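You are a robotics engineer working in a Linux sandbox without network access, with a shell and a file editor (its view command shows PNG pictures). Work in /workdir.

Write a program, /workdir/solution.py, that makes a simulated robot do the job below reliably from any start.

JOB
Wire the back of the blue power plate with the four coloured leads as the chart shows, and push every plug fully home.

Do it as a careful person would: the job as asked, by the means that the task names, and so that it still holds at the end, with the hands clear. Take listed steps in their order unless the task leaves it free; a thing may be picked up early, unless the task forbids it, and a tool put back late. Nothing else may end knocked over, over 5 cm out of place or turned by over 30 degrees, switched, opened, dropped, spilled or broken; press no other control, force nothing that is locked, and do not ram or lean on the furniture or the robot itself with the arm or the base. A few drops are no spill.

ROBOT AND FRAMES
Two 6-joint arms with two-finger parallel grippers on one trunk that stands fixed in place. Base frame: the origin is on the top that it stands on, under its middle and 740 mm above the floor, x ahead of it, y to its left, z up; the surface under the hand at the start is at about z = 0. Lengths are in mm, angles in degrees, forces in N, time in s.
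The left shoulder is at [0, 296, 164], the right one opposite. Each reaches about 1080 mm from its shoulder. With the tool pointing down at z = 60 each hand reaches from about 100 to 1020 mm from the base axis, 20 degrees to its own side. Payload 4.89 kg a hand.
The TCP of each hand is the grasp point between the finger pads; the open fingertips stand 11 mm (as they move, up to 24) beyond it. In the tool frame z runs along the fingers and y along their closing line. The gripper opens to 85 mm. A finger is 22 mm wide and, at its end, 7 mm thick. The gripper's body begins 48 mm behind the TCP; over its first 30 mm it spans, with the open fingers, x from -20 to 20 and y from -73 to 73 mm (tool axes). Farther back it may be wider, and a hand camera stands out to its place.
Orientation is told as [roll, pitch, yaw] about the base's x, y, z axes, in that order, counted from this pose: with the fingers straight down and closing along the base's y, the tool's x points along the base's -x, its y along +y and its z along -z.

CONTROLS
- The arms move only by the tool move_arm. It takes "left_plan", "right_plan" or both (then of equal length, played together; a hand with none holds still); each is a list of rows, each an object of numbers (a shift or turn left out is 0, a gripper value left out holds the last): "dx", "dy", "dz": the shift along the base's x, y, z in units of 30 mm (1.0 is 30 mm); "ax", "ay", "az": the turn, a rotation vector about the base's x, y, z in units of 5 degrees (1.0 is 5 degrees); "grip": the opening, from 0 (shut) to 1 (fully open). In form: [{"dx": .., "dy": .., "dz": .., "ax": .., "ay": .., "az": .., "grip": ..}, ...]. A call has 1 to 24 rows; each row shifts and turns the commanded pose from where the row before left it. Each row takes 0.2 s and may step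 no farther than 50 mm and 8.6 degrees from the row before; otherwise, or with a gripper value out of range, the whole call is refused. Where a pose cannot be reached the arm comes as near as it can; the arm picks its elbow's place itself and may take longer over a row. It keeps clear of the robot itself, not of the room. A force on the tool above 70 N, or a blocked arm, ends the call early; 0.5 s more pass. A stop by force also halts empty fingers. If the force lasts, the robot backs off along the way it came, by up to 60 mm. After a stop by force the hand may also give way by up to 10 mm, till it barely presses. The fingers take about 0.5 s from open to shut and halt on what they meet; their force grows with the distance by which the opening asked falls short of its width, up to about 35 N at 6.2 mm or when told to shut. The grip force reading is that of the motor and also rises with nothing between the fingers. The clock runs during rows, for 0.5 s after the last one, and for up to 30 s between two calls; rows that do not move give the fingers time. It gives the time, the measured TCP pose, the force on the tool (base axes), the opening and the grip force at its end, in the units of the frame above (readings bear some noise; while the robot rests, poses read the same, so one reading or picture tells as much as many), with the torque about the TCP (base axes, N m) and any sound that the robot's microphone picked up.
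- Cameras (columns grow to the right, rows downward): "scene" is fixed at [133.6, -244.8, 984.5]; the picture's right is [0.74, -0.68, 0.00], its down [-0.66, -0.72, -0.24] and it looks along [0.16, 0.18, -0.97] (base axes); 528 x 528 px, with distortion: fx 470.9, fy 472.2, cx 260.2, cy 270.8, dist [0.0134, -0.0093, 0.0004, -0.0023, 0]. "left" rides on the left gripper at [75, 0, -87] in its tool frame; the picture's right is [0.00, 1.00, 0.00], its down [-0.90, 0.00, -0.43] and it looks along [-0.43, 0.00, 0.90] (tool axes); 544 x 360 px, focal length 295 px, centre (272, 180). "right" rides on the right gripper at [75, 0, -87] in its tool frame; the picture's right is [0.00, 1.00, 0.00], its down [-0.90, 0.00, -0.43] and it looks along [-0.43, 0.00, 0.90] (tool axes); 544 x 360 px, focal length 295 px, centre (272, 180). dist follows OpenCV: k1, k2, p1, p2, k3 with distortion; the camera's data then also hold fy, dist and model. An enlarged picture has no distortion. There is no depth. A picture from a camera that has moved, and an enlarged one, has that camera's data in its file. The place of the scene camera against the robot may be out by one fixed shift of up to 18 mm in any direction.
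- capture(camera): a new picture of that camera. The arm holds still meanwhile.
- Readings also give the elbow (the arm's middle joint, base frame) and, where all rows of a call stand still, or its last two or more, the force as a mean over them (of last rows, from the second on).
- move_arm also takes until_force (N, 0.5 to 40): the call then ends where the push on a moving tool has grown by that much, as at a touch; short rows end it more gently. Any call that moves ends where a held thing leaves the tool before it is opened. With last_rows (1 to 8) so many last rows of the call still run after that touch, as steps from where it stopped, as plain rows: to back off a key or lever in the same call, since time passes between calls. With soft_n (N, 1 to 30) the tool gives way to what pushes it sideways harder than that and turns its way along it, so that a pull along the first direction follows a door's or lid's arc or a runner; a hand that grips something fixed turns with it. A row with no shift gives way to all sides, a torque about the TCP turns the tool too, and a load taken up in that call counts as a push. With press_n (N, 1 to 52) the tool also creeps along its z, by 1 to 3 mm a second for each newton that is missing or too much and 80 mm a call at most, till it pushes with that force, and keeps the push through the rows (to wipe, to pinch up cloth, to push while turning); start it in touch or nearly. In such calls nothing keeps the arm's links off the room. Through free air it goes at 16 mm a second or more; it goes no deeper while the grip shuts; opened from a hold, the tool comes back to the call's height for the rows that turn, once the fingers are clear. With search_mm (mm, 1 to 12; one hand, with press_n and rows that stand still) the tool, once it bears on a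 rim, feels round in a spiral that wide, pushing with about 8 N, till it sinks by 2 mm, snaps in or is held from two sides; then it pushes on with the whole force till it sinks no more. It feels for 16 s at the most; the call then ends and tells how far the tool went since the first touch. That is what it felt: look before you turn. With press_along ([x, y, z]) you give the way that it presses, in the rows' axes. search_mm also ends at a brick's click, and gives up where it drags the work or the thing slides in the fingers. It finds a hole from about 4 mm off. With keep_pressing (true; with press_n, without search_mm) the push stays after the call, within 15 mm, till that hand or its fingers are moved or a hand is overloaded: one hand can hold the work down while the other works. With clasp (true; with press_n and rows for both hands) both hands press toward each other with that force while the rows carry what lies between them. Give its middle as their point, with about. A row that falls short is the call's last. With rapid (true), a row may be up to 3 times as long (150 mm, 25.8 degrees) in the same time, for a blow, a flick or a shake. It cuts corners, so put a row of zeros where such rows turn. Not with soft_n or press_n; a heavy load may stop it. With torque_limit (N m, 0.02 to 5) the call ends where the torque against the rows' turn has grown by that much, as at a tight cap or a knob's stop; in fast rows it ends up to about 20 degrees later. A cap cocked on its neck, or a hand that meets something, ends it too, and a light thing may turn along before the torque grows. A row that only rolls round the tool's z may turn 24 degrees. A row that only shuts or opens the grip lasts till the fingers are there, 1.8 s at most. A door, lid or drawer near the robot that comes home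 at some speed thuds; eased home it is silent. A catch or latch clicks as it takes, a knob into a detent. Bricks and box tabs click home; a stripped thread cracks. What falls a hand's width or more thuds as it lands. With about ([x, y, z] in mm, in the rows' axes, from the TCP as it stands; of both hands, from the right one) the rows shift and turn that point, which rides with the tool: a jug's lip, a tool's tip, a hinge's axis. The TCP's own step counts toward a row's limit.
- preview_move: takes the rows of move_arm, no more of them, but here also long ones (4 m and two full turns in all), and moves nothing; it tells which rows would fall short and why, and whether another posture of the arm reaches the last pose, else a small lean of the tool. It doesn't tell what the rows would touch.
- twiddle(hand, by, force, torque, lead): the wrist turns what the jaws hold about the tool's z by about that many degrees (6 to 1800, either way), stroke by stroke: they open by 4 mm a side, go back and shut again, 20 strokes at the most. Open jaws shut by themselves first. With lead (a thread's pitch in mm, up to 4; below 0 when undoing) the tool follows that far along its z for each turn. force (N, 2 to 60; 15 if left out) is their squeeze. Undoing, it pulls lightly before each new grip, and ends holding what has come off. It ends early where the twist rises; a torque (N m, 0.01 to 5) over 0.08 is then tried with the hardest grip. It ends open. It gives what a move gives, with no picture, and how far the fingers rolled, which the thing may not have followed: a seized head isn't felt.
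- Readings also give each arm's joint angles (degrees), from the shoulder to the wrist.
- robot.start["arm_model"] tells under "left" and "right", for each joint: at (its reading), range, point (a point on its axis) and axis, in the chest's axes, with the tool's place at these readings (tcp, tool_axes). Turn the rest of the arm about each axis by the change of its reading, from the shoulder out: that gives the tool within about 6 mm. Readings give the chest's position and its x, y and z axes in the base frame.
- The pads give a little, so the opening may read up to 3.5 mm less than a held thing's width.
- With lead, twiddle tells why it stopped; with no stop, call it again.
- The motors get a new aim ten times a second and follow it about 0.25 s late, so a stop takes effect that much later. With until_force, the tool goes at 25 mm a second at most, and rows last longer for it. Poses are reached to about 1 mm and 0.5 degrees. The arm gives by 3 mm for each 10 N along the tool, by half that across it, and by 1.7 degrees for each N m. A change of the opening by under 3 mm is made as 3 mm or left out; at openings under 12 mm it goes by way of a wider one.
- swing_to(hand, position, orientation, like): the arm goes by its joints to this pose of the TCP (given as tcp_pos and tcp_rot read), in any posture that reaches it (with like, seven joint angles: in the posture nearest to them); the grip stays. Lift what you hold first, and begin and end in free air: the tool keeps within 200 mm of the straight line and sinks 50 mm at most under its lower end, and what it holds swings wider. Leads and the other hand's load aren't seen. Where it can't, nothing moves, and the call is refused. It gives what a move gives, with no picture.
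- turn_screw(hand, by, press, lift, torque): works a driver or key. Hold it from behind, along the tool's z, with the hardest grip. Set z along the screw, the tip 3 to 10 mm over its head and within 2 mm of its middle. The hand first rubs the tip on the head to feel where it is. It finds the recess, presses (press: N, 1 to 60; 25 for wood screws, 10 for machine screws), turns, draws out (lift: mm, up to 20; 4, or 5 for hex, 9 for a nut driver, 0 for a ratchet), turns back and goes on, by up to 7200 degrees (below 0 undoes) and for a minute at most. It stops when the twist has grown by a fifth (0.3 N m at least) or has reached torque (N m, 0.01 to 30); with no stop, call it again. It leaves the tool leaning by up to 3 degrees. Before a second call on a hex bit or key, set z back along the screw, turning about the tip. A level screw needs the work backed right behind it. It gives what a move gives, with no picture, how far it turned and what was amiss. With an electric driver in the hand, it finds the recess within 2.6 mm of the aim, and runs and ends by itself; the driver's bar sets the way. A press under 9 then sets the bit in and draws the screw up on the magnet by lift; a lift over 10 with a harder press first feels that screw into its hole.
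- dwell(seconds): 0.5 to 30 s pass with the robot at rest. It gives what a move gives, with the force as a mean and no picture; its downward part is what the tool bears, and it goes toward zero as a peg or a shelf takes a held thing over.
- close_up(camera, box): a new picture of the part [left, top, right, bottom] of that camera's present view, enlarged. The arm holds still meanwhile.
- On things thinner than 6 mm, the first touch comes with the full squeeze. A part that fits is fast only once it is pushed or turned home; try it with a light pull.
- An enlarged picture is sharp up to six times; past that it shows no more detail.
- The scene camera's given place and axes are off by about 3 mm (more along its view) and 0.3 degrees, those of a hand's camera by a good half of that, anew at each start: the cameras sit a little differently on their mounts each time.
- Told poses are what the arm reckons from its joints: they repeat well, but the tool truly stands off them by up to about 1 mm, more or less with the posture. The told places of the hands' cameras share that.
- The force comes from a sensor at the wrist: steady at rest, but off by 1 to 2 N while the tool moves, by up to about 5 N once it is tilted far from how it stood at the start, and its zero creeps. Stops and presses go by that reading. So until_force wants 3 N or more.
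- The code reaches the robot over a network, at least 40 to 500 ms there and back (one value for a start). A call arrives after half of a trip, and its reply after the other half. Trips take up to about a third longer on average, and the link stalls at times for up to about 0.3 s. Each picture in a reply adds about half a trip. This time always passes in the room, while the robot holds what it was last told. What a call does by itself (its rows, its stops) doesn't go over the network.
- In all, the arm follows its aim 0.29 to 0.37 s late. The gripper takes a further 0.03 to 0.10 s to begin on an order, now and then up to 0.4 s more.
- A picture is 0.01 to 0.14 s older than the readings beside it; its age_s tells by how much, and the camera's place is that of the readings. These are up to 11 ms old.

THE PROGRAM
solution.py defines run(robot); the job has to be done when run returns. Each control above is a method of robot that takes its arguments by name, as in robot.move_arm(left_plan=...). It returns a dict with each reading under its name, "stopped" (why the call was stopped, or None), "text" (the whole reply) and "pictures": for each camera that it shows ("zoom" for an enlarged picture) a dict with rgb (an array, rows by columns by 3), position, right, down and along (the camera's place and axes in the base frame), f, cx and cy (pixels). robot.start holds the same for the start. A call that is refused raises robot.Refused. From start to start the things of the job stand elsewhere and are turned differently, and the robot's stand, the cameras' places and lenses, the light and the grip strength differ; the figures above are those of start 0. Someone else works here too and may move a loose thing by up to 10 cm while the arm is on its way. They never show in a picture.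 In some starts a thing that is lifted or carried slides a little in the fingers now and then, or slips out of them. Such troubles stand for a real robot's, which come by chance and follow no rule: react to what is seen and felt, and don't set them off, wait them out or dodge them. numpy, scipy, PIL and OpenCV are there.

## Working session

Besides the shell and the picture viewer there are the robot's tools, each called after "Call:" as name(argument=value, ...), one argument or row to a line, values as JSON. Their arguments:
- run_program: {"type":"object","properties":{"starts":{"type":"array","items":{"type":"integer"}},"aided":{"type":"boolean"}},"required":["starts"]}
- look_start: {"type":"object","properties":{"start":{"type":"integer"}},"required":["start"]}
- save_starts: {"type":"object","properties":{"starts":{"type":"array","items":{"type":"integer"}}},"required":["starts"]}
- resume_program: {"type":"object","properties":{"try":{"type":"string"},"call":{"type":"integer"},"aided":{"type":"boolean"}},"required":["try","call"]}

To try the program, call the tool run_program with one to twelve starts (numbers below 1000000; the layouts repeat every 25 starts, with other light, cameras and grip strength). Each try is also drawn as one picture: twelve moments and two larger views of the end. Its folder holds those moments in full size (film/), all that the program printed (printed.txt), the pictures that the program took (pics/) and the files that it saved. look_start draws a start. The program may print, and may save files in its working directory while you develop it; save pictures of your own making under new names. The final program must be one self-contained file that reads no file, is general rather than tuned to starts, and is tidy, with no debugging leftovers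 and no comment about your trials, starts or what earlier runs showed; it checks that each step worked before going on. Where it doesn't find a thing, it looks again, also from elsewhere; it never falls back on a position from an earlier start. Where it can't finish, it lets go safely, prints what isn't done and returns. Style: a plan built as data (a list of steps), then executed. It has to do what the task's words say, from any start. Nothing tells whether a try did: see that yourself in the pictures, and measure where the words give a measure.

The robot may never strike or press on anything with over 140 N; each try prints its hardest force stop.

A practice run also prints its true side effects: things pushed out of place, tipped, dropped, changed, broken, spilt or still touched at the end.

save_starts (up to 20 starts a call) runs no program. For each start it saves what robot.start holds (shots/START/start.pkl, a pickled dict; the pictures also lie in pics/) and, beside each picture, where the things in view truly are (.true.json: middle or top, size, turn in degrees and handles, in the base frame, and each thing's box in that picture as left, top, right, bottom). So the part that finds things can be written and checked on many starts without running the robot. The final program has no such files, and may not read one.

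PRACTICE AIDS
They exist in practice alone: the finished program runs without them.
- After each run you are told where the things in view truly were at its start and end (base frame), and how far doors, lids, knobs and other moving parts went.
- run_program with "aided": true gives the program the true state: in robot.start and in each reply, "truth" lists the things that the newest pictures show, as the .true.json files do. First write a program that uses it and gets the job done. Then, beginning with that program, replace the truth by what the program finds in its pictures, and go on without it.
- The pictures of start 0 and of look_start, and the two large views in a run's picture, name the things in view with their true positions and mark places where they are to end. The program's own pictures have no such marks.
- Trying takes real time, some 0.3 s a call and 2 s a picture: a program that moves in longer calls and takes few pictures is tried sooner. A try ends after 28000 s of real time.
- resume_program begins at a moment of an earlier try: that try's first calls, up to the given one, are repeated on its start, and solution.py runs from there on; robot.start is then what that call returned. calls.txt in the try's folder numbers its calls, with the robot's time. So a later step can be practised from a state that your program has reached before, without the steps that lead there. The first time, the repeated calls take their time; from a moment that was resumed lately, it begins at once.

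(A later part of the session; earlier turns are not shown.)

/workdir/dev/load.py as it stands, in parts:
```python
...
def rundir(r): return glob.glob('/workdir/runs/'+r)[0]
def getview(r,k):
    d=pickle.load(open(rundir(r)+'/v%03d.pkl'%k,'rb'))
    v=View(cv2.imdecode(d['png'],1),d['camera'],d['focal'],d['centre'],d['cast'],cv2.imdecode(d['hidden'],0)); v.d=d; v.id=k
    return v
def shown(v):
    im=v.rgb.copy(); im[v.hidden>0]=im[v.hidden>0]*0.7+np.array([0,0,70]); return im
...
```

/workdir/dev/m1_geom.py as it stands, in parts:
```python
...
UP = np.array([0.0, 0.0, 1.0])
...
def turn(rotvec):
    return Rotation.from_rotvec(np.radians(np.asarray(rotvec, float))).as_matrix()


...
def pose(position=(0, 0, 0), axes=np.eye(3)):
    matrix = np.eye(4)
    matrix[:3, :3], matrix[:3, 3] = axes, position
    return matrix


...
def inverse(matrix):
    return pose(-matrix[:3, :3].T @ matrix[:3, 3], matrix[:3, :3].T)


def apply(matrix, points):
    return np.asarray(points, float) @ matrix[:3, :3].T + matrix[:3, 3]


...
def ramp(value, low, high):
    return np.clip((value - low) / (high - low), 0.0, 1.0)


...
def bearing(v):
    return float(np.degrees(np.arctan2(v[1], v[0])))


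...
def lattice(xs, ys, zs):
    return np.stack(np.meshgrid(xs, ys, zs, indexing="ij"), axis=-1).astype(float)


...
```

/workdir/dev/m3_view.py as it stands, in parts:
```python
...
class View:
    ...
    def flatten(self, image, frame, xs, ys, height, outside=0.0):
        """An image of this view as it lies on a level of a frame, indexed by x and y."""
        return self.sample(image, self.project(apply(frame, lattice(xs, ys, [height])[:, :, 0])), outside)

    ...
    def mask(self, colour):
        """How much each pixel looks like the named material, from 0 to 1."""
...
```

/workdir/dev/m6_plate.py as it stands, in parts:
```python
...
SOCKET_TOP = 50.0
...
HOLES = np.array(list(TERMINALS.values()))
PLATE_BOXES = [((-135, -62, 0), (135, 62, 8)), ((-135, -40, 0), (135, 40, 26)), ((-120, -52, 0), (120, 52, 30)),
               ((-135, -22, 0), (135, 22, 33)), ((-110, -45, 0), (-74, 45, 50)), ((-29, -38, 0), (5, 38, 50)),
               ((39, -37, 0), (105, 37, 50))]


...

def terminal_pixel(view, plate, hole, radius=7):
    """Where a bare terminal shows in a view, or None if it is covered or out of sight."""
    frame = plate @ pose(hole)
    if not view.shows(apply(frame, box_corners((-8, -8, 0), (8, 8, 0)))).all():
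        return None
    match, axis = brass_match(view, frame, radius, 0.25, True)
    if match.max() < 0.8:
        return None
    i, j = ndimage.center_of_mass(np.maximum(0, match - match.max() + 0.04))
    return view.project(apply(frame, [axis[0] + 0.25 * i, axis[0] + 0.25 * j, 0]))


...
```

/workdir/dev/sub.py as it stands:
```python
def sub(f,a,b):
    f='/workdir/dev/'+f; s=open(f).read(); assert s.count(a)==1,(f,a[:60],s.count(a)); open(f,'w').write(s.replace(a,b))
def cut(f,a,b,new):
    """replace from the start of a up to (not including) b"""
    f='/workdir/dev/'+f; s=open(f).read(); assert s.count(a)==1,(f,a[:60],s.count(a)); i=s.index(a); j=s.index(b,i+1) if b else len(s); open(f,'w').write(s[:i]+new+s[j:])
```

```bash
cd /workdir/dev; cat m3_view.py; sed -n 1,110p m7_survey.py; ls /workdir/runs/037_start299 | grep -v "^v[0-9]\|^state"; df -h /workdir | tail -1; for r in 026 031 033 034 037; do ls /workdir/runs/${r}_*/v0*.pkl 2>/dev/null | wc -l; done
```

```text
# ---------------------------------------------------------------- pictures

WOOD_CHROMA = np.array([0.175, 0.29])       # log(R/G), log(G/B) of the bench in neutral light


def disk(radius):
    size = 2 * max(1, int(round(radius))) + 1
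    return cv2.getStructuringElement(cv2.MORPH_ELLIPSE, (size, size))


def chroma_of(rgb):
    level = np.log(rgb.astype(np.float32) + 4)
    return np.dstack([level[..., 0] - level[..., 1], level[..., 1] - level[..., 2]])


class View:
    """A picture with the pose of its camera (axes: right, down, along) and its colour cast."""

    def __init__(self, rgb, camera, focal, centre, cast=(0.0, 0.0), hidden=None):
        self.rgb, self.camera, self.focal, self.cast = rgb, camera, focal, np.array(cast, np.float32)
        self.centre = np.array(centre, float)
        self.hidden = np.zeros(rgb.shape[:2], np.uint8) if hidden is None else hidden

    def project(self, points):
        local = (np.asarray(points, float) - self.camera[:3, 3]) @ self.camera[:3, :3]
        return self.centre + self.focal * local[..., :2] / np.maximum(local[..., 2:], 5.0)

    def rays(self, pixels):
        local = (np.asarray(pixels, float) - self.centre) / self.focal
        return unit(local @ self.camera[:3, :2].T + self.camera[:3, 2])

    def on_level(self, pixels, height):
        rays = self.rays(pixels)
        return self.camera[:3, 3] + rays * (height - self.camera[2, 3]) / np.minimum(rays[..., 2:], -1e-3)

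    def scale(self, point):
        """Pixels per mm at this point."""
        return self.focal / max(5.0, float((point - self.camera[:3, 3]) @ self.camera[:3, 2]))

    def sample(self, image, pixels, outside=0.0):
        grid = np.asarray(pixels, np.float32)
        values = cv2.remap(image.astype(np.float32, copy=False), grid.reshape(len(grid), -1, 2), None,
                           cv2.INTER_LINEAR, borderValue=(outside,) * 3)
        return values.reshape(grid.shape[:-1] + image.shape[2:])

    def shows(self, points):
        return self.sample(self.hidden, self.project(np.atleast_2d(points)), 1.0) < 0.5

    def paint(self, mask, points, value=1):
        """Fill the outline of a convex body."""
        outline = cv2.convexHull(np.round(self.project(points) * 8).astype(np.int32))
        return cv2.fillConvexPoly(mask, outline, value, shift=3)

    def hide(self, points):
        """Mark a convex body as blocking the view, if it is in front of the camera."""
        if np.all((points - self.camera[:3, 3]) @ self.camera[:3, 2] > 5):
            self.paint(self.hidden, points)

    def flatten(self, image, frame, xs, ys, height, outside=0.0):
        """An image of this view as it lies on a level of a frame, indexed by x and y."""
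        return self.sample(image, self.project(apply(frame, lattice(xs, ys, [height])[:, :, 0])), outside)

    def crop(self, point, radius, scale):
        """The part around a point, resampled to so many pixels per mm."""
        factor, size = scale / self.scale(point), int(2 * radius * scale)
        offset = size / 2 - factor * self.project(point)
        warp = np.array([[factor, 0, offset[0]], [0, factor, offset[1]]])
        rgb = cv2.GaussianBlur(self.rgb, (0, 0), max(0.6, 0.6 / factor))
        return View(cv2.warpAffine(rgb, warp, (size, size), borderMode=cv2.BORDER_REPLICATE), self.camera,
                    self.focal * factor, self.centre * factor + offset, self.cast,
                    cv2.warpAffine(self.hidden, warp, (size, size), flags=cv2.INTER_NEAREST, borderValue=1))

    def mask(self, colour):
        """How much each pixel looks like the named material, from 0 to 1."""
        warm, gold = np.moveaxis(chroma_of(self.rgb) - self.cast, 2, 0)
        light = self.rgb.max(axis=2).astype(np.float32)
        if colour == "red":
            return ramp(warm, 0.5, 0.75) * ramp(warm - gold, 0.35, 0.55)
        if colour == "green":
            return ramp(warm, -0.1, -0.35) * ramp(gold, -0.05, 0.15)
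        if colour == "yellow":
            glare = ramp(self.rgb[..., 1].astype(np.float32), 228, 250)
            return ramp(gold + 0.25 * glare, 0.45, 0.7) * ramp(warm, 0.6, 0.45) * ramp(warm, -0.25, -0.1)
        if colour == "brass":
            return ramp(gold, 0.05, 0.2) * ramp(warm, 0.7, 0.45) * ramp(warm, -0.3, -0.1)
        if colour == "blue":
            return ramp(gold, -0.3, -0.5) * ramp(warm + gold, -0.6, -0.8)
        if colour == "white":
            return ramp(np.abs(warm + gold + 0.04), 0.36, 0.2) * ramp(np.abs(warm - gold), 0.4, 0.25) * ramp(light, 120, 160)
        small = cv2.resize(self.rgb.max(axis=2), None, fx=30 / len(light), fy=30 / len(light), interpolation=cv2.INTER_AREA)
        gloom = np.log((cv2.resize(cv2.medianBlur(small, 19), light.shape[::-1]) + np.float32(4)) / (light + 4))
        pallor = WOOD_CHROMA.sum() - warm - gold
        black = (ramp(np.maximum(gloom, 0) / 0.95 + pallor / 0.3, 0.8, 1.2) * ramp(light - 60 * ramp(pallor, 0.46, 0.53), 175, 135)
                 * ramp(pallor, 0.95, 0.75) * ramp(np.abs(warm - gold), 0.45, 0.3))
        if colour == "wood":
            return ramp(np.abs(warm - 0.19), 0.16, 0.1) * ramp(np.abs(gold - 0.3), 0.19, 0.13) * (1 - black)
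        return black


def camera_of(shot):
    axes = Rotation.from_matrix(np.column_stack([shot["right"], shot["down"], shot["along"]])).as_matrix()
    return pose(shot["position"], axes)


# ---------------------------------------------------------------- the bench around the plate

COLOURS = ("red", "yellow", "black", "green")
CHART_HALF_WIDTH, CHART_SLOPE, CHART_HEIGHT = 210.0, 1.8, 265.0
BLOCK = ((-40, -34, 0), (40, 34, 14.5))     # the wooden block beyond each end of the plate
BLOCK_HOLES = [(x, y) for x in (-22, 22) for y in (-20, 20)]


def bench_cast(views, plate):
    """A camera's colour cast, from the bare wood beside the plate."""
    spots = apply(plate, lattice(range(-150, 151, 10), (-115, -100, -85, 85, 100, 115), [0]).reshape(-1, 3))
    tints = [view.sample(chroma_of(view.rgb), view.project(spots))[view.shows(spots)] for view in views]
    return np.median(np.vstack(tints), axis=0) - WOOD_CHROMA


def mosaic(views, images, frame, xs, ys, height):
    """The mean of several views' images on a level of a frame, and how many views show each cell."""
    shown = [1 - view.flatten(view.hidden, frame, xs, ys, height, 1.0) for view in views]
    total = sum(share * view.flatten(image, frame, xs, ys, height) for share, view, image in zip(shown, views, images))
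    return total / np.maximum(sum(shown), 0.5), sum(shown)


def darkness(view, size):
    """How much darker than their surroundings the things under so many pixels across are, from 0 to 1."""
    light = cv2.GaussianBlur(view.rgb, (0, 0), 0.7).max(axis=2).astype(np.float32) + 12
    return 1 - light / cv2.morphologyEx(light, cv2.MORPH_CLOSE, disk(size / 2))


def find_chart(views, plate):
    """The frame at the middle of the chart's foot, with y pointing away from the plate."""
    xs, ys, best = np.arange(-420, 380, 4.0), np.arange(85, 330, 2.0), (-np.inf, None)
    whites = [view.mask("white") for view in views]
    for angle in range(-14, 15):
        frame = plate @ pose(axes=turn(angle * UP))
        white = mosaic(views, whites, frame, xs, ys, 0)[0]
        edge = ndimage.correlate1d(white, [-1] * 6 + [1] * 6, axis=1)
        edge = ndimage.gaussian_filter1d(ndimage.uniform_filter1d(edge, int(CHART_HALF_WIDTH / 2), axis=0), 2, axis=0)
        i, j = np.unravel_index(edge.argmax(), edge.shape)
        best = max(best, (edge[i, j], frame @ pose([xs[i], ys[j] - 2, 0])), key=lambda option: option[0])
    return best[1]


def find_block(views, plate, end):
    """The frame of the wooden block at one end of the plate, from its four holes."""
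    xs, ys = end * 205 + np.arange(-60, 61.0), np.arange(-65, 66.0)
    dark = cv2.GaussianBlur(mosaic(views, [darkness(view, 9) for view in views], plate, xs, ys, BLOCK[1][2])[0], (0, 0), 1.2)
    ring = disk(7).copy()
    ring[2:-2, 2:-2] &= 1 - disk(5)
    dots = np.clip(dark - cv2.dilate(dark, ring), 0, 0.25)
    score = cv2.GaussianBlur(sum(ndimage.shift(dots, hole, order=0) for hole in BLOCK_HOLES), (0, 0), 1.5)
    i, j = np.unravel_index(score.argmax(), score.shape)
    return plate @ pose([xs[i], ys[j], 0])


def without_lookalikes(views, colour, plate, chart):
    """Copies of the views with those parts of the chart and the plate hidden that have a lead's colour."""
    copies = []
    for view in views:
        alike = np.zeros_like(view.hidden)
        if colour == "black":
            for low, high in PLATE_BOXES[:2]:
                view.paint(alike, apply(plate, box_corners(np.subtract(low, (2, 2, 0)), np.add(high, (2, 2, 0)))))
            for low, high in PLATE_BOXES[2:]:
                view.paint(alike, apply(plate, box_corners((low[0] + 1, low[1] + 1, 30), np.subtract(high, (1, 1, 0)))), 0)
        radius = {"black": 3.5, "yellow": 7.0}.get(colour)
        for hole in HOLES if radius else ():
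            view.paint(alike, apply(plate, hole + box_corners((-radius, -radius, 0), (radius, radius, 0))))
        face = [(side * (CHART_HALF_WIDTH + 5), z / CHART_SLOPE, z) for side in (-1, 1) for z in (0, CHART_HEIGHT)]
        view.paint(alike, apply(chart, face))
        copies.append(View(view.rgb, view.camera, view.focal, view.centre, view.cast, view.hidden | alike))
    return copies


def clutter_heights(views, plate, xs, ys):
    """How high things other than the leads can stand on the bench, given where the views see bare wood."""
    bare = []
    for view in views:
        lit = darkness(view, 55 * bench_scale(view)) < 0.22
        vivid = ramp(chroma_of(view.rgb)[..., 1] - view.cast[1], 0.7, 0.9)
        leads = np.max([view.mask("red") * lit, view.mask("yellow") * lit * vivid, view.mask("green")], axis=0)
        leads = cv2.dilate(leads, disk(2)) > 0.8
        wood = (cv2.GaussianBlur(view.mask("wood"), (0, 0), 0.8) > 0.5) & lit
        bare.append(cv2.morphologyEx((wood | leads).astype(np.uint8), cv2.MORPH_OPEN, disk(2)))
    heights, standing = np.zeros((len(xs), len(ys))), True
    for level in np.arange(0, LOW, LOW / 10):
        share, count = mosaic(views, bare, plate, xs, ys, level)
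        solid = ((share * count < 0.6) & (count > 1.5)).astype(np.uint8)
        standing = standing & (cv2.morphologyEx(solid, cv2.MORPH_OPEN, disk(6 if level == 0 else 3)) > 0)
        heights[standing] = level + LOW / 10
        standing = cv2.dilate(standing.astype(np.uint8), disk(1)) > 0
    labels = cv2.connectedComponents((heights > 0).astype(np.uint8))[1]
    floor = np.isin(labels, labels[xs > xs[-1] - 100]) & (np.bincount(labels.ravel())[labels] > 2500)
    return cv2.dilate(np.where(floor, 0, heights), disk(6))


def unseen_height(behind):
    """The height allowed for unseen things this far behind the plate, where sheets may stand."""
    return np.clip((behind - 110) * CHART_SLOPE, LOW, TALL)


def bench_heights(cells, views, plate, chart):
    """The height of the chart and the clutter at each of these places. Unseen places count as taken."""
    xs, ys = np.arange(-480, 560, 2.0), np.arange(-340, 260, 2.0)
    clutter = clutter_heights(without_lookalikes(views, None, plate, chart), plate, xs, ys)
    clutter[np.ix_(np.abs(xs) < 185, np.abs(ys) < 110)] = 0
    u, v, _ = np.moveaxis(apply(inverse(plate), cells), 2, 0)
    heights = ndimage.map_coordinates(clutter, [(u - xs[0]) / 2, (v - ys[0]) / 2], order=0)
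    unseen = u < xs[0] + 30 * (v > 80)
bench.pkl
log.txt
pics
plugs.pkl
printed.txt
solution.py
unders.pkl
/dev/vda        252G   20G   62G  25% /
1200
1200
1200
1200
1200
```

```bash
cd /workdir/dev; cat > t.py <<'E'
from load import *
def insp(r):
    out=[]; L=open(rundir(r)+'/log.txt').read().split('\n'); on=0
    for l in L:
        if 'spots green' in l or 'STEP look the plate' in l: on=3; out.append([])
        m=re.search(r' view (\d+)',l)
        if m and on: out[-1].append(int(m[1])); on-=1
    return out
if __name__=='__main__':
  rows=[]
  for r,k in (('037_start299',0),('037_start299',8),('037_start342',-1)):
    I=insp(r); ks=I[k]; print(ks)
    plate=pickle.load(open(rundir(r)+'/bench.pkl','rb'))[0]
    vs=[getview(r,k) for k in ks]
    rows.append(np.hstack([cv2.resize(shown(v),(480,318)) for v in vs]))
  cv2.imwrite('/workdir/v/a.png',np.vstack(rows)[...,::-1])
E
python3 t.py
```

```text
[21, 22, 23]
[181, 182, 183]
[588, 589, 590]
```

View /workdir/v/a.png

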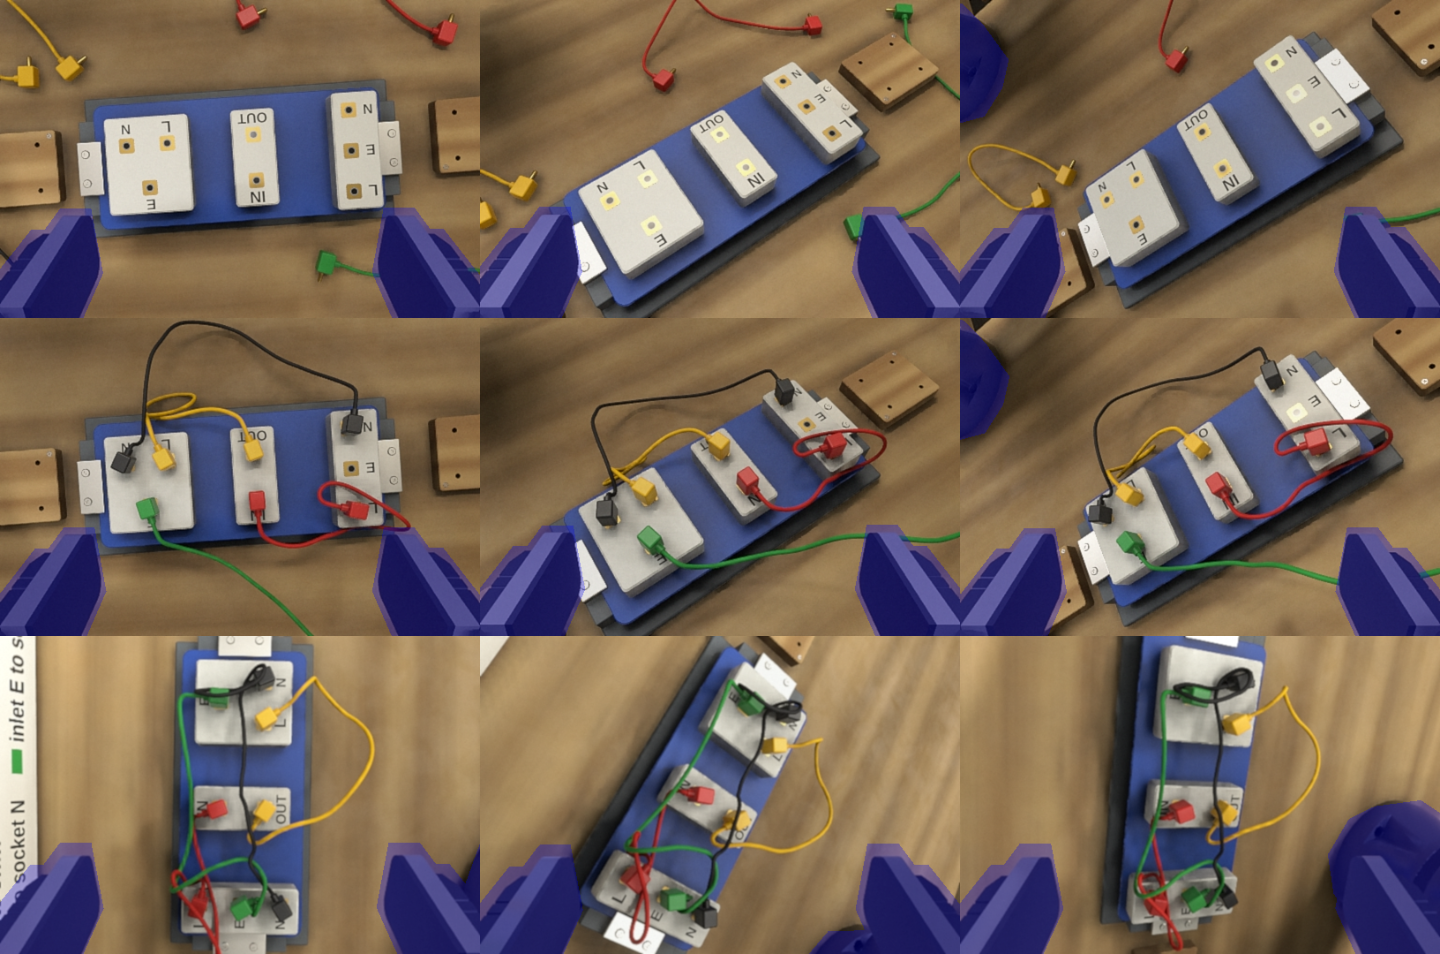

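```bash
cd /workdir/dev; cp t.py insp.py; cat > t.py <<'E'
from load import *
from insp import insp
import load
def plate_slide(views, plate):
    xs, ys = np.arange(-180, 181.0), np.arange(-120, 121.0)
    tops = sum(np.outer(ramp(abs(xs - (x0 + x1) / 2) - (x1 - x0) / 2, 1, -1), ramp(abs(ys) - y1, 1, -1)) for (x0, _, _), (x1, y1, _) in PLATE_BOXES[4:])
    edges = (tops - cv2.GaussianBlur(tops, (0, 0), 3)).astype(np.float32)[60:-60, 60:-60]
    whites, best = [np.maximum(view.mask("white"), view.hidden) for view in views], (0, plate)
    for angle in np.arange(-20, 20.1, 0.5):
        frame = plate @ pose(axes=turn(angle * UP))
        white = np.min([view.flatten(image, frame, xs, ys, SOCKET_TOP, 1.0) for view, image in zip(views, whites)], axis=0)
        if angle==0: load.W=white
        _, score, _, (j, i) = cv2.minMaxLoc(cv2.matchTemplate(white, edges, cv2.TM_CCORR) / edges.clip(0).sum())
        best = max(best, (score, frame @ pose([i - 60, j - 60, 0])), key=lambda option: option[0])
    return best
if __name__=='__main__':
  ims=[]
  for r,k in (('037_start299',0),('037_start299',8),('037_start299',9),('037_start342',-1),('037_start310',-1),('037_start335',3)):
    ks=insp(r)[k]
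    plate=pickle.load(open(rundir(r)+'/bench.pkl','rb'))[0]
    vs=[getview(r,k) for k in ks]; t=time.time()
    s,f=plate_slide(vs,plate); f=inverse(plate)@f; print(r,ks,s,f[:2,3],bearing(f[:,0]),time.time()-t)
    im=cv2.cvtColor((load.W.T*255).astype(np.uint8),cv2.COLOR_GRAY2BGR); im=cv2.resize(im,None,fx=1.5,fy=1.5)
    for (x0,y0,_),(x1,y1,_) in PLATE_BOXES[4:]: cv2.rectangle(im,(int((x0+180.5)*1.5),int((y0+120.5)*1.5)),(int((x1+180.5)*1.5),int((y1+120.5)*1.5)),(0,0,255),1)
    ims.append(im)
  cv2.imwrite('/workdir/v/a.png',np.vstack([np.hstack(ims[:3]),np.hstack(ims[3:])]))
E
python3 t.py
```

```text
037_start299 [21, 22, 23] 0.8673144578933716 [0. 0.] 4.4201784784673185e-16 1.4320321083068848
037_start299 [181, 182, 183] 0.6584199070930481 [0. 0.] 4.4201784784673185e-16 1.473466157913208
037_start299 [201, 202, 203] 0.610863983631134 [21.06 11.21] -5.000000000000001 1.5872883796691895
037_start342 [588, 589, 590] 0.4653319716453552 [ 0.95 -2.03] -1.5000000000000002 1.5673956871032715
037_start310 [241, 242, 243] 0.2761584520339966 [0. 0.] 0.4999999999999997 1.565114974975586
037_start335 [69, 70, 71] 0.8862739205360413 [0. 0.] 3.107799787580593e-16 1.5325629711151123
```

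View /workdir/v/a.png

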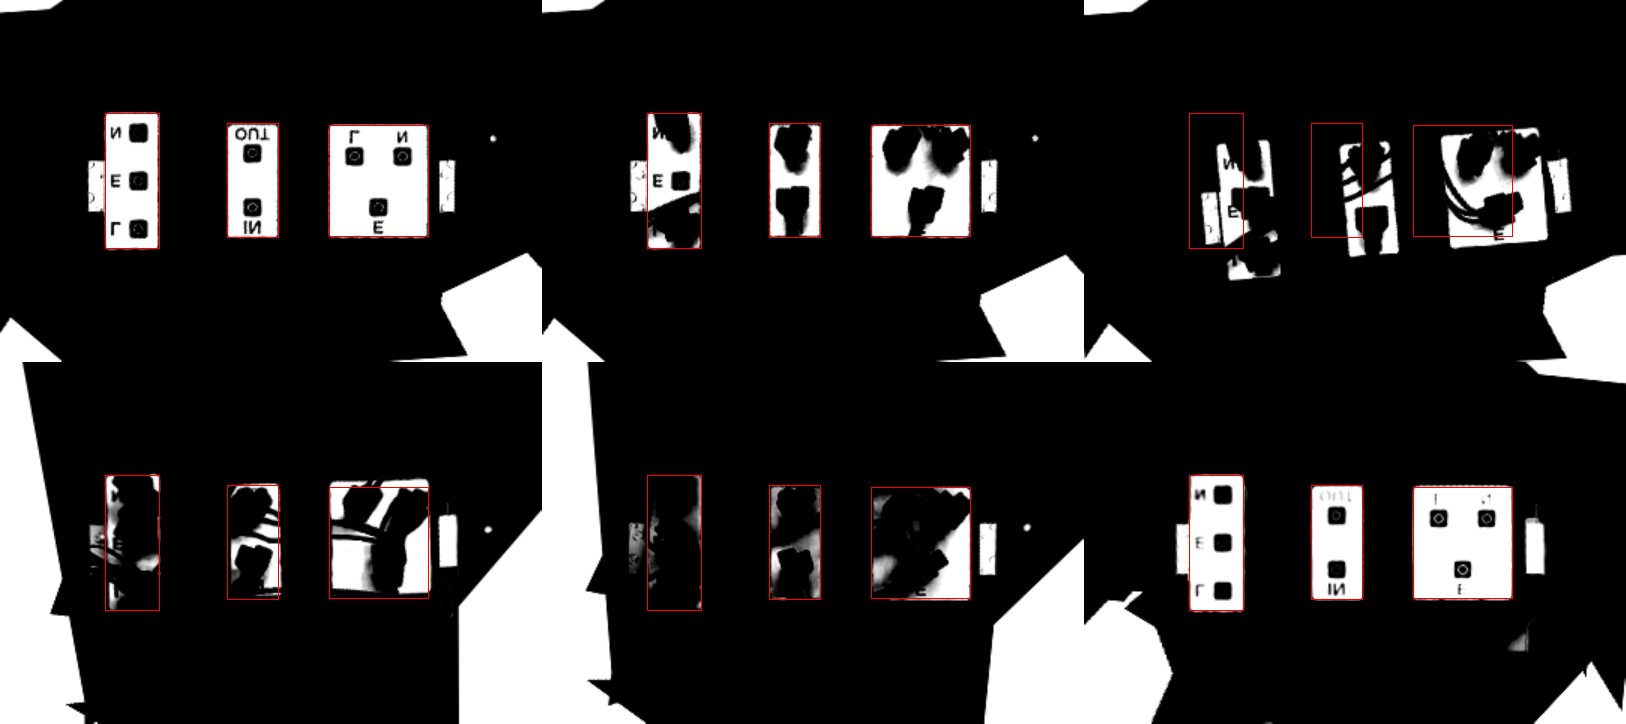

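```bash
cd /workdir/dev; sed -n 1,166p m1_geom.py | grep -n "^def \|^import\|^from" ; cat > e.py <<'E'
from sub import *
sub('m6_plate.py','''PLATE_BOXES = [((-135, -62, 0), (135, 62, 8)), ((-135, -40, 0), (135, 40, 26)), ((-120, -52, 0), (120, 52, 30)),
               ((-135, -22, 0), (135, 22, 33)), ((-110, -45, 0), (-74, 45, 50)), ((-29, -38, 0), (5, 38, 50)),
               ((39, -37, 0), (105, 37, 50))]
''','''WHITE_BOXES = [((-110, -45, 0), (-74, 45, 50)), ((-29, -38, 0), (5, 38, 50)), ((39, -37, 0), (105, 37, 50))]
PLATE_BOXES = [((-135, -62, 0), (135, 62, 8)), ((-135, -40, 0), (135, 40, 26)), ((-120, -52, 0), (120, 52, 30)),
               ((-135, -22, 0), (135, 22, 33))] + WHITE_BOXES
''')
sub('m6_plate.py','''def terminal_pixel(''','''def track_plate(views, plate):
    """The frame of a plate that may have slid from this one, from the outlines of its white tops."""
    xs, ys, reach = np.arange(-220, 221.0), np.arange(-180, 181.0), 100
    pale = [view.flatten(np.maximum(view.rgb.min(axis=2), 255 * view.hidden), plate, xs, ys, SOCKET_TOP, 255) for view in views]
    pale = np.where(np.min(pale, axis=0) < 254, np.min(pale, axis=0), 0)
    cells, fits = lattice(xs[reach:-reach], ys[reach:-reach], [0])[:, :, 0], []
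    for angle in np.arange(-20, 20.1, 0.5):
        x, y, _ = np.moveaxis(cells @ turn(angle * UP), 2, 0)
        tops = sum(ramp(np.max([low[0] - x, x - high[0], np.abs(y) - high[1]], axis=0), 1, -1) for low, high in WHITE_BOXES)
        edges = (tops - cv2.GaussianBlur(tops, (0, 0), 3)).astype(np.float32)
        _, score, _, (j, i) = cv2.minMaxLoc(cv2.matchTemplate(pale, edges, cv2.TM_CCORR))
        fits.append((score, i - reach, j - reach, angle))
    _, x, y, angle = max(fits)
    return plate @ pose([x, y, 0], turn(angle * UP))


def terminal_pixel(''')
E
python3 e.py; cat > t.py <<'E'
from load import *
from insp import insp
for d in sorted(glob.glob('/workdir/runs/'+sys.argv[1])):
    r=d.split('/')[-1]
    try: I=insp(r); plate=pickle.load(open(d+'/bench.pkl','rb'))[0]
    except Exception as e: continue
    out=[]
    for ks in I[:24]:
        try: vs=[getview(r,k) for k in ks]
        except: continue
        if len(vs)<2: continue
        f=inverse(plate)@track_plate(vs,plate); m=np.linalg.norm(apply(f,HOLES)-HOLES,axis=1).max()
        out.append('%.1f'%m if m<1.6 else '(%d,%d,%.1f)'%(*f[:2,3].round(),bearing(f[:,0])))
    if any(o!='0.0' for o in out): print(r,' '.join(out).replace('0.0 ','. '),flush=True)
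E
(python3 t.py '03[347]_*' > o1.txt & python3 t.py '0[23][61]_*' > o2.txt; wait); cat o1.txt o2.txt
```

```text
8:import contextlib
9:import functools
10:import heapq
11:import itertools
12:from collections import namedtuple
14:import cv2
15:import numpy as np
16:from scipy import ndimage
17:from scipy.optimize import least_squares
18:from scipy.sparse.csgraph import connected_components
19:from scipy.spatial import cKDTree
20:from scipy.spatial.distance import cdist
21:from scipy.spatial.transform import Rotation
32:def unit(v):
37:def heading(angle):
41:def turn(rotvec):
45:def turn_between(start, end):
50:def pose(position=(0, 0, 0), axes=np.eye(3)):
56:def axes_from(z, towards_x):
62:def inverse(matrix):
66:def apply(matrix, points):
70:def shifted(matrix, shift):
74:def distance(a, b):
78:def blend(start, end, part):
83:def wrap(angle):
87:def nearest_turn(angle, to):
92:def ramp(value, low, high):
96:def angle_between(a, b):
100:def bearing(v):
104:def turn_onto(a, b):
109:def turned_about(matrix, point, rotation):
113:def raised(matrix, level):
117:def upright(tcp):
122:def lattice(xs, ys, zs):
126:def box_corners(low, high):
130:def box_skin(low, high, spacing):
137:def gap_to_segment(points, start, end):
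142:def subdivide(path, shift, angle):
151:def by_price(options, surcharge=lambda *_: 0, usual=0.0):
033_start227 . . . . . . . 1.4 . . . . 1.0 1.0 1.0
033_start228 . . . . . . . . . . . . . 1.0
033_start230 1.0 . . . . 1.0 1.0 1.0 1.0 1.0 1.0 . 0.0
033_start231 . . . . . . 1.0 . . . 1.0 1.0 1.0
033_start232 1.0 . . 1.0 1.0 1.0 1.0 . 1.4 1.4 1.4 1.4 1.4 1.4 1.0
033_start235 . . . . . . . . . 1.0 1.0 1.0 1.0 1.0 1.0 1.0
033_start236 1.0 1.0 1.0 1.0 1.0 1.0 1.0 1.0 1.0 1.0
033_start241 . . . . . . . . . . 1.0 1.0 . 1.4
033_start242 . . . . . . . . . . . . . . . 1.0 . . . . . . . 0.0
033_start245 . . . . . . . . . . 1.0 1.0 . 1.0
033_start249 . . . . . . . . (0,2,0.0) (0,2,0.0) 1.0
034_start252 . . . . . . . . 1.0 1.0 1.0 1.0 1.0 1.0 1.0
034_start253 . . 1.0 1.0 1.4 1.4 . 1.0 1.0 . 1.0 0.0
034_start255 . . . 1.0 . . 1.0 . . . . (0,2,-0.0) 1.4 (1,2,-0.0) (0,2,-0.5) (1,2,-0.5) 1.0 (1,1,-0.5) (1,1,-0.5)
034_start257 . . . 1.0 1.0 1.0 1.0 1.0 1.4 1.0 1.0 1.0 1.0 1.0
034_start259 1.0 1.0 1.0 1.0 1.0 1.0 1.0 1.0 1.0 1.0 1.0 1.0 . . 1.0
034_start260 . . . . . . . . . . . . 1.0 1.0 . 1.0 1.0 1.0 1.0 1.0
034_start262 . . . . . 1.0 1.0 . 1.0 . 1.0 1.0 1.0
034_start266 1.0 . 1.0 . . 1.0 1.0 . 1.0 1.0 1.0 1.0 . 1.0 1.0
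034_start267 . . . . . . . . . . 1.0 1.0 1.4 1.0 1.0 1.4 1.0 1.0 . . 0.0
034_start273 . . . . . . . 1.0 1.0 1.0 1.0 1.0 1.0 . 0.0
034_start274 . 1.0 . . . . 1.0 . 1.0 1.0 1.0 1.0 1.0
037_start287 . 1.0 1.0 1.0 . 1.0 . . 1.0 1.0 1.0 . 1.0 1.0 1.0 1.0
037_start288 . . . . 1.0 . . . . . 0.0
037_start291 . . . . . . . . 1.0 . 1.0 . 0.0
037_start292 . . . . . . . . . 1.0 1.0 1.0 1.0 1.0 1.4
037_start294 . . . 1.0 1.0 . . 1.0 1.0 1.0 1.0 1.0 1.0
037_start296 . . . . 1.0 . . . 1.0 1.0 1.0 1.0 1.0 1.0 1.0
037_start298 . . 1.0 1.0 1.0 1.0 . 1.0 1.0 1.0 1.0 1.0 1.0 1.0 1.0
037_start299 . . . . 1.0 . . . . (21,11,-5.0) (21,11,-5.0) (21,11,-5.5) (21,11,-5.5) (21,11,-5.5) (21,11,-5.5) (-18,-26,-20.0) (-28,-45,-20.0) (-29,-47,-20.0) (-28,-50,-20.0) (-28,-50,-20.0) (-33,-60,-20.0) (-33,-60,-20.0) (-34,-60,-20.0) (-34,-61,-20.0)
037_start310 . . . . . 1.0 1.0 1.0 1.0 1.0 1.0 1.0 1.0
037_start317 . . . . . . 1.0 1.0 1.0 . . . . 1.0 1.4
037_start335 . . . . . . . . . . . 1.0 . . 0.0
037_start342 . . . 1.0 . . . . 1.0 . . . (3,-7,-2.5) (3,-7,-2.5) (3,-7,-2.5) (4,-7,-2.5) (0,-4,-2.0) (0,-4,-2.0) (0,-4,-2.0) (1,-4,-1.5) (0,-4,-2.0) (0,-4,-2.0) (0,-4,-2.0) (1,-4,-2.0)
021_start103 . . . . 1.0 . . 1.0 . 1.0 1.0 1.0
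021_start104 . . . 1.0 . 1.0 . . . . . . 1.0 1.0
021_start108 . 1.0 . . 1.0 . . 1.0 . 1.0 1.0
021_start110 . . . . . . . . . . . . . . . . . . 1.0 1.0 . . . 0.0
021_start113 . . 1.0 1.0 1.4 1.4 1.0 1.0 1.0 . 1.4
021_start114 . . . 1.0 . 1.4 1.0 . 1.4 1.4 1.0
021_start116 . 1.0 1.0 1.0 . . . . . . . . 1.0 . . . 0.0
021_start117 . . . . . . . . 1.0 . 1.0 . 1.0 . 1.0 1.0 1.0 1.0
021_start118 . . . 1.0 . 1.0 1.0 1.0 1.0 1.0 1.0 1.0 1.4
021_start119 . . . 1.0 . 1.0 1.0 1.0 1.0 . 1.0 1.0
021_start121 . . 1.0 . . . 1.0 1.0 1.0 1.0 1.0
021_start122 1.0 . 1.0 (-2,1,-0.0) 1.4 1.4 1.4 1.4 1.4 1.4 1.4 1.4 1.4 1.4 (-1,1,-0.5) (-1,1,-0.5) 1.4 1.4 (-2,1,-0.5) 1.4 1.4 1.4 1.4
026_start152 1.0 . 1.0 1.0 1.0 1.0 1.0 1.0 1.0 1.4 1.4
026_start153 . . 1.0 . . . 1.0 1.0 1.0 1.0 . 1.0 1.0 1.0 1.0
026_start159 1.0 1.0 . 1.0 1.0 1.0 1.0 1.0 1.0 1.0 1.0 1.4 1.0 1.4 1.4 1.0 1.0 1.0 1.4 1.4 1.4 1.4 1.4 1.4
026_start160 . . . . . . . 1.0 . . . 1.0 1.0 1.0 1.0 1.0 1.0
026_start161 . . . . . . . 1.0 1.0 1.0
026_start162 . . . . 1.4 . 1.0 1.0 1.0 1.0
026_start166 . . . . . 1.0 . . . . 1.0 1.0 1.0
026_start167 . . . . . . . . . . . . 1.0 1.0
026_start191 1.0 1.0 1.0 . . 1.0 1.0 1.0 1.0 1.0 1.0 1.0
031_start200 . . . . . . 1.0 . . . 1.0
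031_start201 . . . . . . 1.0 . 1.0 1.0
031_start204 . . . 1.0 1.0 . . 1.0 1.0 1.0 1.0 . 1.0
031_start208 . 1.0 . . . . . . 1.0 . 1.0 1.0
031_start209 1.0 . . . . . . . . . . . . 1.0 . 1.0
031_start213 1.0 . . 1.0 1.0 1.4 1.4 1.4 1.4 1.0 0.0
031_start214 . . . . . 1.0 . . 1.0 . 1.0 . 1.0
031_start215 . . . . . . . . . . 1.0 1.0 . 1.0 1.0
031_start218 1.0 1.0 . 1.0 . . . . 1.0 1.0
031_start219 . . . . . . . . 1.0 . 0.0
031_start222 . 1.0 1.0 1.0 1.0 1.0 . 1.4 1.0 1.4 1.0
031_start223 . . . . . . 1.0 1.0 1.0 1.0 1.0 1.0 1.0 1.0
```

```bash
cd /workdir/dev; cat > st_press.py <<'E'
import glob,re,numpy as np
np.set_printoptions(precision=2,suppress=True,linewidth=200)
D=[];R=[]
for d in sorted(glob.glob('/workdir/runs/03[347]*')):
    if 'start299' in d: continue
    try: L=open(d+'/log.txt').read().split('\n')
    except: continue
    P=[]; first=False; seen=[]
    for l in L:
        m=re.search(r' mv (\w) ',l)
        if m: h=m[1]
        if ' inserted ' in l: first=True
        m=re.search(r'pressed (\w+ \w+) (\S+) (\S+)',l)
        if m:
            if not first and np.isfinite(float(m[2])): P.append((h,m[1],float(m[2]),float(m[3])))
            first=False
        m=re.search(r'seated \[.*at \[(.*?)\] pin \[(.*?)\]',l)
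        if m: pin=np.array(m[2].split(),float); seen.append('%.1f/%.1f>z%s,t%.1f'%(P[-1][2],P[-1][3],m[1].split()[2],np.degrees(np.hypot(*pin[:2]))))
    s=d[-12:]
    for h in 'lr':
        p=np.array([x[2:] for x in P if x[0]==h and x[3]<1 and x[2]-x[3]<.9])
        if len(p):
            med=np.median(p[:,1]); s+=' %s%d %.1f[%+.1f]'%(h,len(p),med,p[:,1].max()-med); D+=list(p[:,0]-p[:,1]); R+=list(p[:,1]-med)
    print(s,*seen)
print(np.percentile(D,[1,10,50,90,95,98,99,100])); print(np.percentile(R,[1,10,50,90,95,98,99,100]))
E
python3 st_press.py
```

```text
033_start227 l2 0.4[+0.0] r12 0.3[+0.1]
033_start228 l4 -0.3[+0.1] r9 0.1[+0.2]
033_start230 l10 0.1[+0.2] r4 -0.4[+0.1]
033_start231 l6 0.0[+0.2] r7 -0.5[+0.1]
033_start232 l4 -0.0[+0.3] r10 -0.1[+0.2]
033_start235 l2 -0.1[+0.0] r12 -0.3[+0.2]
033_start236 l2 -0.2[+0.1] r11 -0.3[+0.3]
033_start241 r14 -0.6[+0.3]
033_start242 l1 -0.7[+0.0] r16 -0.1[+0.3]
033_start245 l8 -1.0[+0.2] r6 -0.4[+0.3]
033_start246 l8 0.4[+0.1] r6 -1.0[+0.2]
033_start249 l8 -0.6[+0.5] r11 -0.1[+0.3]
034_start252 l3 0.1[+0.1] r11 -0.3[+0.2]
034_start253 l10 0.1[+0.2] r4 0.1[+0.2]
034_start255 l8 -0.1[+0.1] r4 -0.1[+0.0]
034_start257 r14 -0.7[+0.2]
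034_start259 r13 -0.1[+0.0]
034_start260 l3 -0.2[+0.2] r11 -0.2[+0.3]
034_start262 l4 0.1[+0.2] r10 -0.5[+0.2]
034_start266 l10 -0.0[+0.3] r4 -0.3[+0.0]
034_start267 r12 -0.1[+0.2]
034_start270 l6 -0.1[+0.1] r10 -0.5[+0.3]
034_start273 l11 -0.3[+0.3] r2 -0.2[+0.1]
034_start274 l5 -0.5[+0.3] r14 -0.5[+0.3]
037_start287 l4 -0.4[+0.2] r7 -0.3[+0.1]
037_start288 l10 0.3[+0.3] r4 0.3[+0.2]
037_start291 l4 -0.2[+0.2] r9 -0.2[+0.2]
037_start292 l1 0.0[+0.0] r13 -0.0[+0.2]
037_start294 r14 -0.3[+0.4]
037_start296 l10 -0.1[+0.2] r4 -0.1[+0.2]
037_start298 l2 0.2[+0.1] r16 0.4[+0.4]
037_start310 l2 -0.4[+0.0] r15 -0.2[+0.2]
037_start317 r20 0.4[+0.2]
037_start335 l1 -0.7[+0.0] r10 -0.5[+0.1]
037_start342 l1 -0.1[+0.0] r13 -1.4[+0.2]
[0.3 0.3 0.4 0.5 0.5 0.6 0.7 0.9]
[-0.29 -0.14  0.    0.17  0.23  0.28  0.31  0.47]
```

```bash
cd /workdir/runs; for f in 03[1347]*/log.txt; do case $f in *299*) continue;; esac; awk -v f=${f:4:8} '/ pressed /{p=$(NF-1) "/" $NF; t=$(NF-3) $(NF-2)} / seated /{sub(/.* seated /,""); gsub(/  +/," "); printf "%s %s %s %s\n", f,t,p,$0}' $f; done | cut -c1-150
```

```text
start200 switchOUT 2.23/-0.27 [196, 197, 198] yellow 0.71 [0.87 0.74 0.25 0.76] d [-0.91 0.25 -0.61] [0.94 0.9 0.25]
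start213 socketN 2.1/-0.5 [115, 116, 117] black 0.72 [0.84 0.69 0.26 0.99] d [-0.71 0.74 -0.08] [-0.67 0.54 -2.76]
start213 socketN 2.31/0.11 [208, 209, 210] black 0.74 [0.84 0.8 0.25 0.99] d [-0.63 0.62 -0.47] [-0.41 1.06 3.72]
start213 switchIN 0.96/-0.14 [211, 212, 213] red 0.81 [0.94 0.94 0.27 0.98] d [ 1.08 -1.26 -0.07] [0.12 1.14 1.82]
start222 inletL 2.82/0.22 [155, 156, 157] red 0.79 [0.92 0.9 0.26 0.97] d [-0.6 -0.57 -0.6 ] [0.74 0.75 0.72]
start222 socketL 1.87/-0.43 [200, 201, 202] yellow 0.72 [0.88 0.83 0.25 0.72] d [-0.61 0.32 -0.66] [ 0.05 0.77 -8.84]
start222 inletL 2.16/-0.14 [203, 204, 205] red 0.74 [0.86 0.82 0.27 0.94] d [ 0.13 -0.53 -0.54] [ 1.27 -0.48 -1.41]
start223 socketN 0.29/-0.61 [161, 162, 163] black 0.73 [0.83 0.76 0.27 0.99] d [-1.26 0.34 -0.25] [ 0.52 -2.31 0.36]
start228 socketE 1.52/1.52 [233, 234, 235] green 0.78 [0.93 0.79 0.25 0.99] d [ 0.73 -0.73 -0.68] [ 0.87 0.17 -1.82]
start230 switchIN 1.97/1.97 [209, 210, 211] red 0.77 [0.94 0.76 0.25 0.96] d [ 0.63 -0.19 0.66] [ 1.67 -1.3 178.89]
start231 inletL 0.99/-0.61 [248, 249, 250] red 0.8 [0.97 0.83 0.25 0.97] d [ 0.99 0.6 -0.53] [-0.35 1.6 1.79]
start232 switchIN 1.81/1.51 [180, 181, 182] red 0.76 [0.91 0.82 0.25 0.93] d [1.91 0.26 0.43] [-3.1 6.39 1.55]
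start236 inletL 2.32/2.32 [187, 188, 189] red 0.66 [0.8 0.78 0.25 0.65] d [1.47 0.18 0.4 ] [ 0.08 -2.34 0.59]
start241 switchIN 1.63/1.63 [232, 233, 234] red 0.8 [0.93 0.93 0.25 0.96] d [ 0.73 -0.22 1.02] [-2.62 1.63 0.43]
start241 switchIN 1.48/1.48 [239, 240, 241] red 0.73 [0.84 0.8 0.25 0.95] d [ 1.1 -0.25 0. ] [ 3.18 -0.11 1.77]
start241 inletL 0.29/-0.61 [288, 289, 290] red 0.76 [0.95 0.8 0.25 0.86] d [ 1.15 0.53 -0.73] [-1.19 -0.23 6.69]
start249 socketE 1.29/-0.01 [184, 185, 186] green 0.82 [0.97 0.95 0.25 0.99] d [ 1.09 0.88 -0.77] [ 0.9 -0.47 67.24]
start249 inletN 1.48/1.48 [213, 214, 215] black 0.74 [0.9 0.76 0.25 0.89] d [ 0.39 -0.43 -1.24] [0.44 1.04 6.78]
start249 inletL 1.47/1.47 [216, 217, 218] red 0.67 [0.81 0.75 0.25 0.73] d [ 2.44 -0.81 -0.76] [ 0.31 0.41 -2.47]
start252 socketE 1.34/1.34 [268, 269, 270] green 0.78 [0.9 0.86 0.27 0.99] d [ 0.81 -0.85 0.63] [ 1.46 0.27 -45.22]
start252 inletE 1.75/1.75 [278, 279, 280] green 0.76 [0.84 0.89 0.27 0.98] d [ 0.03 -0.93 -0.29] [ 0.08 0.87 -2.32]
start255 inletL 0.94/-0.26 [292, 293, 294] red 0.77 [0.94 0.77 0.25 0.93] d [ 3.07 -0.41 -0.09] [ 0.21 0.75 -1.21]
start255 inletL 1.14/-0.16 [356, 357, 358] red 0.72 [0.86 0.76 0.25 0.85] d [ 2.87 -0.41 -0.17] [ 0.28 0.93 -0.48]
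start267 inletN 0.54/-0.56 [226, 227, 228] black 0.69 [0.8 0.67 0.26 0.99] d [-0.65 0.69 -0.37] [-0.53 0.13 -0.11]
start267 inletE 2.79/2.19 [338, 339, 340] green 0.78 [0.93 0.81 0.27 0.99] d [-0.39 -0.26 1.29] [ 4.14 0.77 -0.39]
start267 inletE 2.89/2.89 [393, 394, 395] green 0.78 [0.95 0.76 0.25 0.99] d [ 1.44 -0.59 2.63] [2.31 0.23 0.5 ]
start267 inletN 1.99/1.99 [423, 424, 425] black 0.65 [0.75 0.57 0.25 0.99] d [-1.01 0.21 -0.48] [ 0.19 -1.79 8.72]
start270 socketN 2.58/2.58 [104, 105, 106] black 0.72 [0.81 0.76 0.27 0.99] d [ 0.14 -1.41 -0.54] [-0.18 0.12 0.37]
start270 socketN 1.9/1.9 [285, 286, 287] black 0.72 [0.8 0.81 0.25 0.99] d [ 0.37 -0.92 -0.37] [-0.73 1.26 4.22]
start270 switchIN 2.31/2.31 [288, 289, 290] red 0.72 [0.87 0.69 0.25 0.97] d [0.43 0.86 1.29] [-1.1 0.91 1.92]
start270 inletE 4.9/-0.1 [295, 296, 297] green 0.57 [0.77 0.46 0.25 0.57] d [ 0.65 -0.31 -0.4 ] [ 0.32 -0.23 0.51]
start270 socketN 1.78/1.78 [301, 302, 303] black 0.74 [0.82 0.85 0.26 0.99] d [ 0.24 -0.96 -0.5 ] [-0.23 0.56 0.49]
start270 inletL 2.0/2.0 [304, 305, 306] red 0.66 [0.84 0.59 0.25 0.73] d [ 0.92 -0.1 -0.36] [-0.01 -0.36 -0.36]
start273 socketL 2.24/2.24 [84, 85, 86] yellow 0.78 [0.89 0.9 0.26 0.97] d [-1.22 0.21 -0.5 ] [-1.34 -0.78 1.09]
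start274 socketN 0.59/-0.41 [223, 224, 225] black 0.82 [0.95 0.94 0.27 0.97] d [ 0.08 0.28 -0.14] [2.1 0.46 4.09]
start287 switchIN 2.82/0.62 [230, 231, 232] red 0.73 [0.85 0.88 0.27 0.76] d [0.48 1.24 1.15] [-3.43 1.48 -0.64]
start287 inletE 0.97/-0.53 [311, 312, 313] green 0.78 [0.88 0.9 0.27 0.99] d [ 1.46 0.76 -0.22] [-0.03 0.84 -0.88]
start287 inletN 0.78/-0.42 [317, 318, 319] black 0.72 [0.86 0.66 0.25 0.99] d [ 0.11 1.06 -0.75] [-0.08 0.71 0.05]
start287 switchIN 0.46/-0.44 [320, 321, 322] red 0.77 [0.87 0.97 0.27 0.86] d [ 0.6 0.85 -0.68] [0.64 0.53 0.73]
start291 socketL 0.9/-0.2 [225, 226, 227] yellow 0.75 [0.86 0.93 0.25 0.83] d [-0.75 0.12 -0.86] [-1.27 0.91 0.08]
start298 socketN 3.65/1.35 [155, 156, 157] black 0.76 [0.91 0.79 0.25 0.98] d [-0.11 0.81 2.47] [-0.27 3.03 0.78]
start298 socketN 2.55/1.85 [182, 183, 184] black 0.78 [0.92 0.83 0.25 0.99] d [-0.9 0.49 1.5 ] [-0.45 1.12 1.16]
start298 socketN 2.35/1.35 [209, 210, 211] black 0.78 [0.96 0.77 0.25 0.99] d [-1.08 0.08 0.78] [ 0.96 -0.25 -0.17]
start298 socketN 3.15/1.65 [322, 323, 324] black 0.79 [0.94 0.82 0.25 0.99] d [-0.55 -0.1 1.12] [ 1.21 1.26 -0.05]
start310 inletN 1.68/1.68 [224, 225, 226] black 0.73 [0.84 0.78 0.25 0.99] d [-0.01 -0.79 0.44] [2.33 2.12 0.24]
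start310 inletL 3.09/3.09 [235, 236, 237] red 0.72 [0.8 0.97 0.25 0.76] d [ 1.04 -0.3 0.71] [1.61 1.25 5.34]
start317 socketE 2.37/2.37 [292, 293, 294] green 0.8 [0.99 0.79 0.25 0.99] d [0.07 0.57 1.83] [ 0.74 0.61 -3.77]
start317 inletL 1.39/1.39 [302, 303, 304] red 0.79 [0.96 0.83 0.25 0.97] d [-0.67 0.73 0.2 ] [ 0.68 1.95 -4.45]
start335 socketL 2.38/2.38 [106, 107, 108] yellow 0.78 [0.91 0.84 0.26 0.99] d [ 1.01 0.65 -0.47] [0.22 0.61 1.56]
start335 switchOUT 0.99/-0.51 [270, 271, 272] yellow 0.7 [0.84 0.7 0.25 0.89] d [-0.56 0.24 -0.49] [ 0.6 0.61 -7.63]
start335 socketL 2.08/2.08 [273, 274, 275] yellow 0.79 [0.91 0.92 0.25 0.99] d [ 1.02 0.53 -0.84] [ 0.64 0.51 -0.35]
start342 inletE 1.6/1.6 [516, 517, 518] green 0.73 [0.88 0.7 0.25 0.98] d [-0.5 -0.26 1.19] [ -1.5 1.46 179. ]
start342 socketN 1.05/-1.35 [569, 570, 571] black 0.63 [0.67 0.65 0.25 0.99] d [-2.34 -0.46 0.31] [ 8.54 -0.29 -178.89]
start342 socketN 0.95/-1.35 [576, 577, 578] black 0.7 [0.84 0.6 0.25 0.99] d [-2.66 0.17 -0.74] [ 0.45 -2.22 0.99]
start342 inletL 2.01/2.01 [579, 580, 581] red 0.72 [0.83 0.74 0.25 0.95] d [ 0.1 -2.96 -0.18] [0.9 0.94 1.18]
start342 socketE 2.76/2.76 [582, 583, 584] green 0.7 [0.89 0.64 0.25 0.8 ] d [-2.79 -1.44 0.59] [ 0.3 -0.62 10.11]
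```

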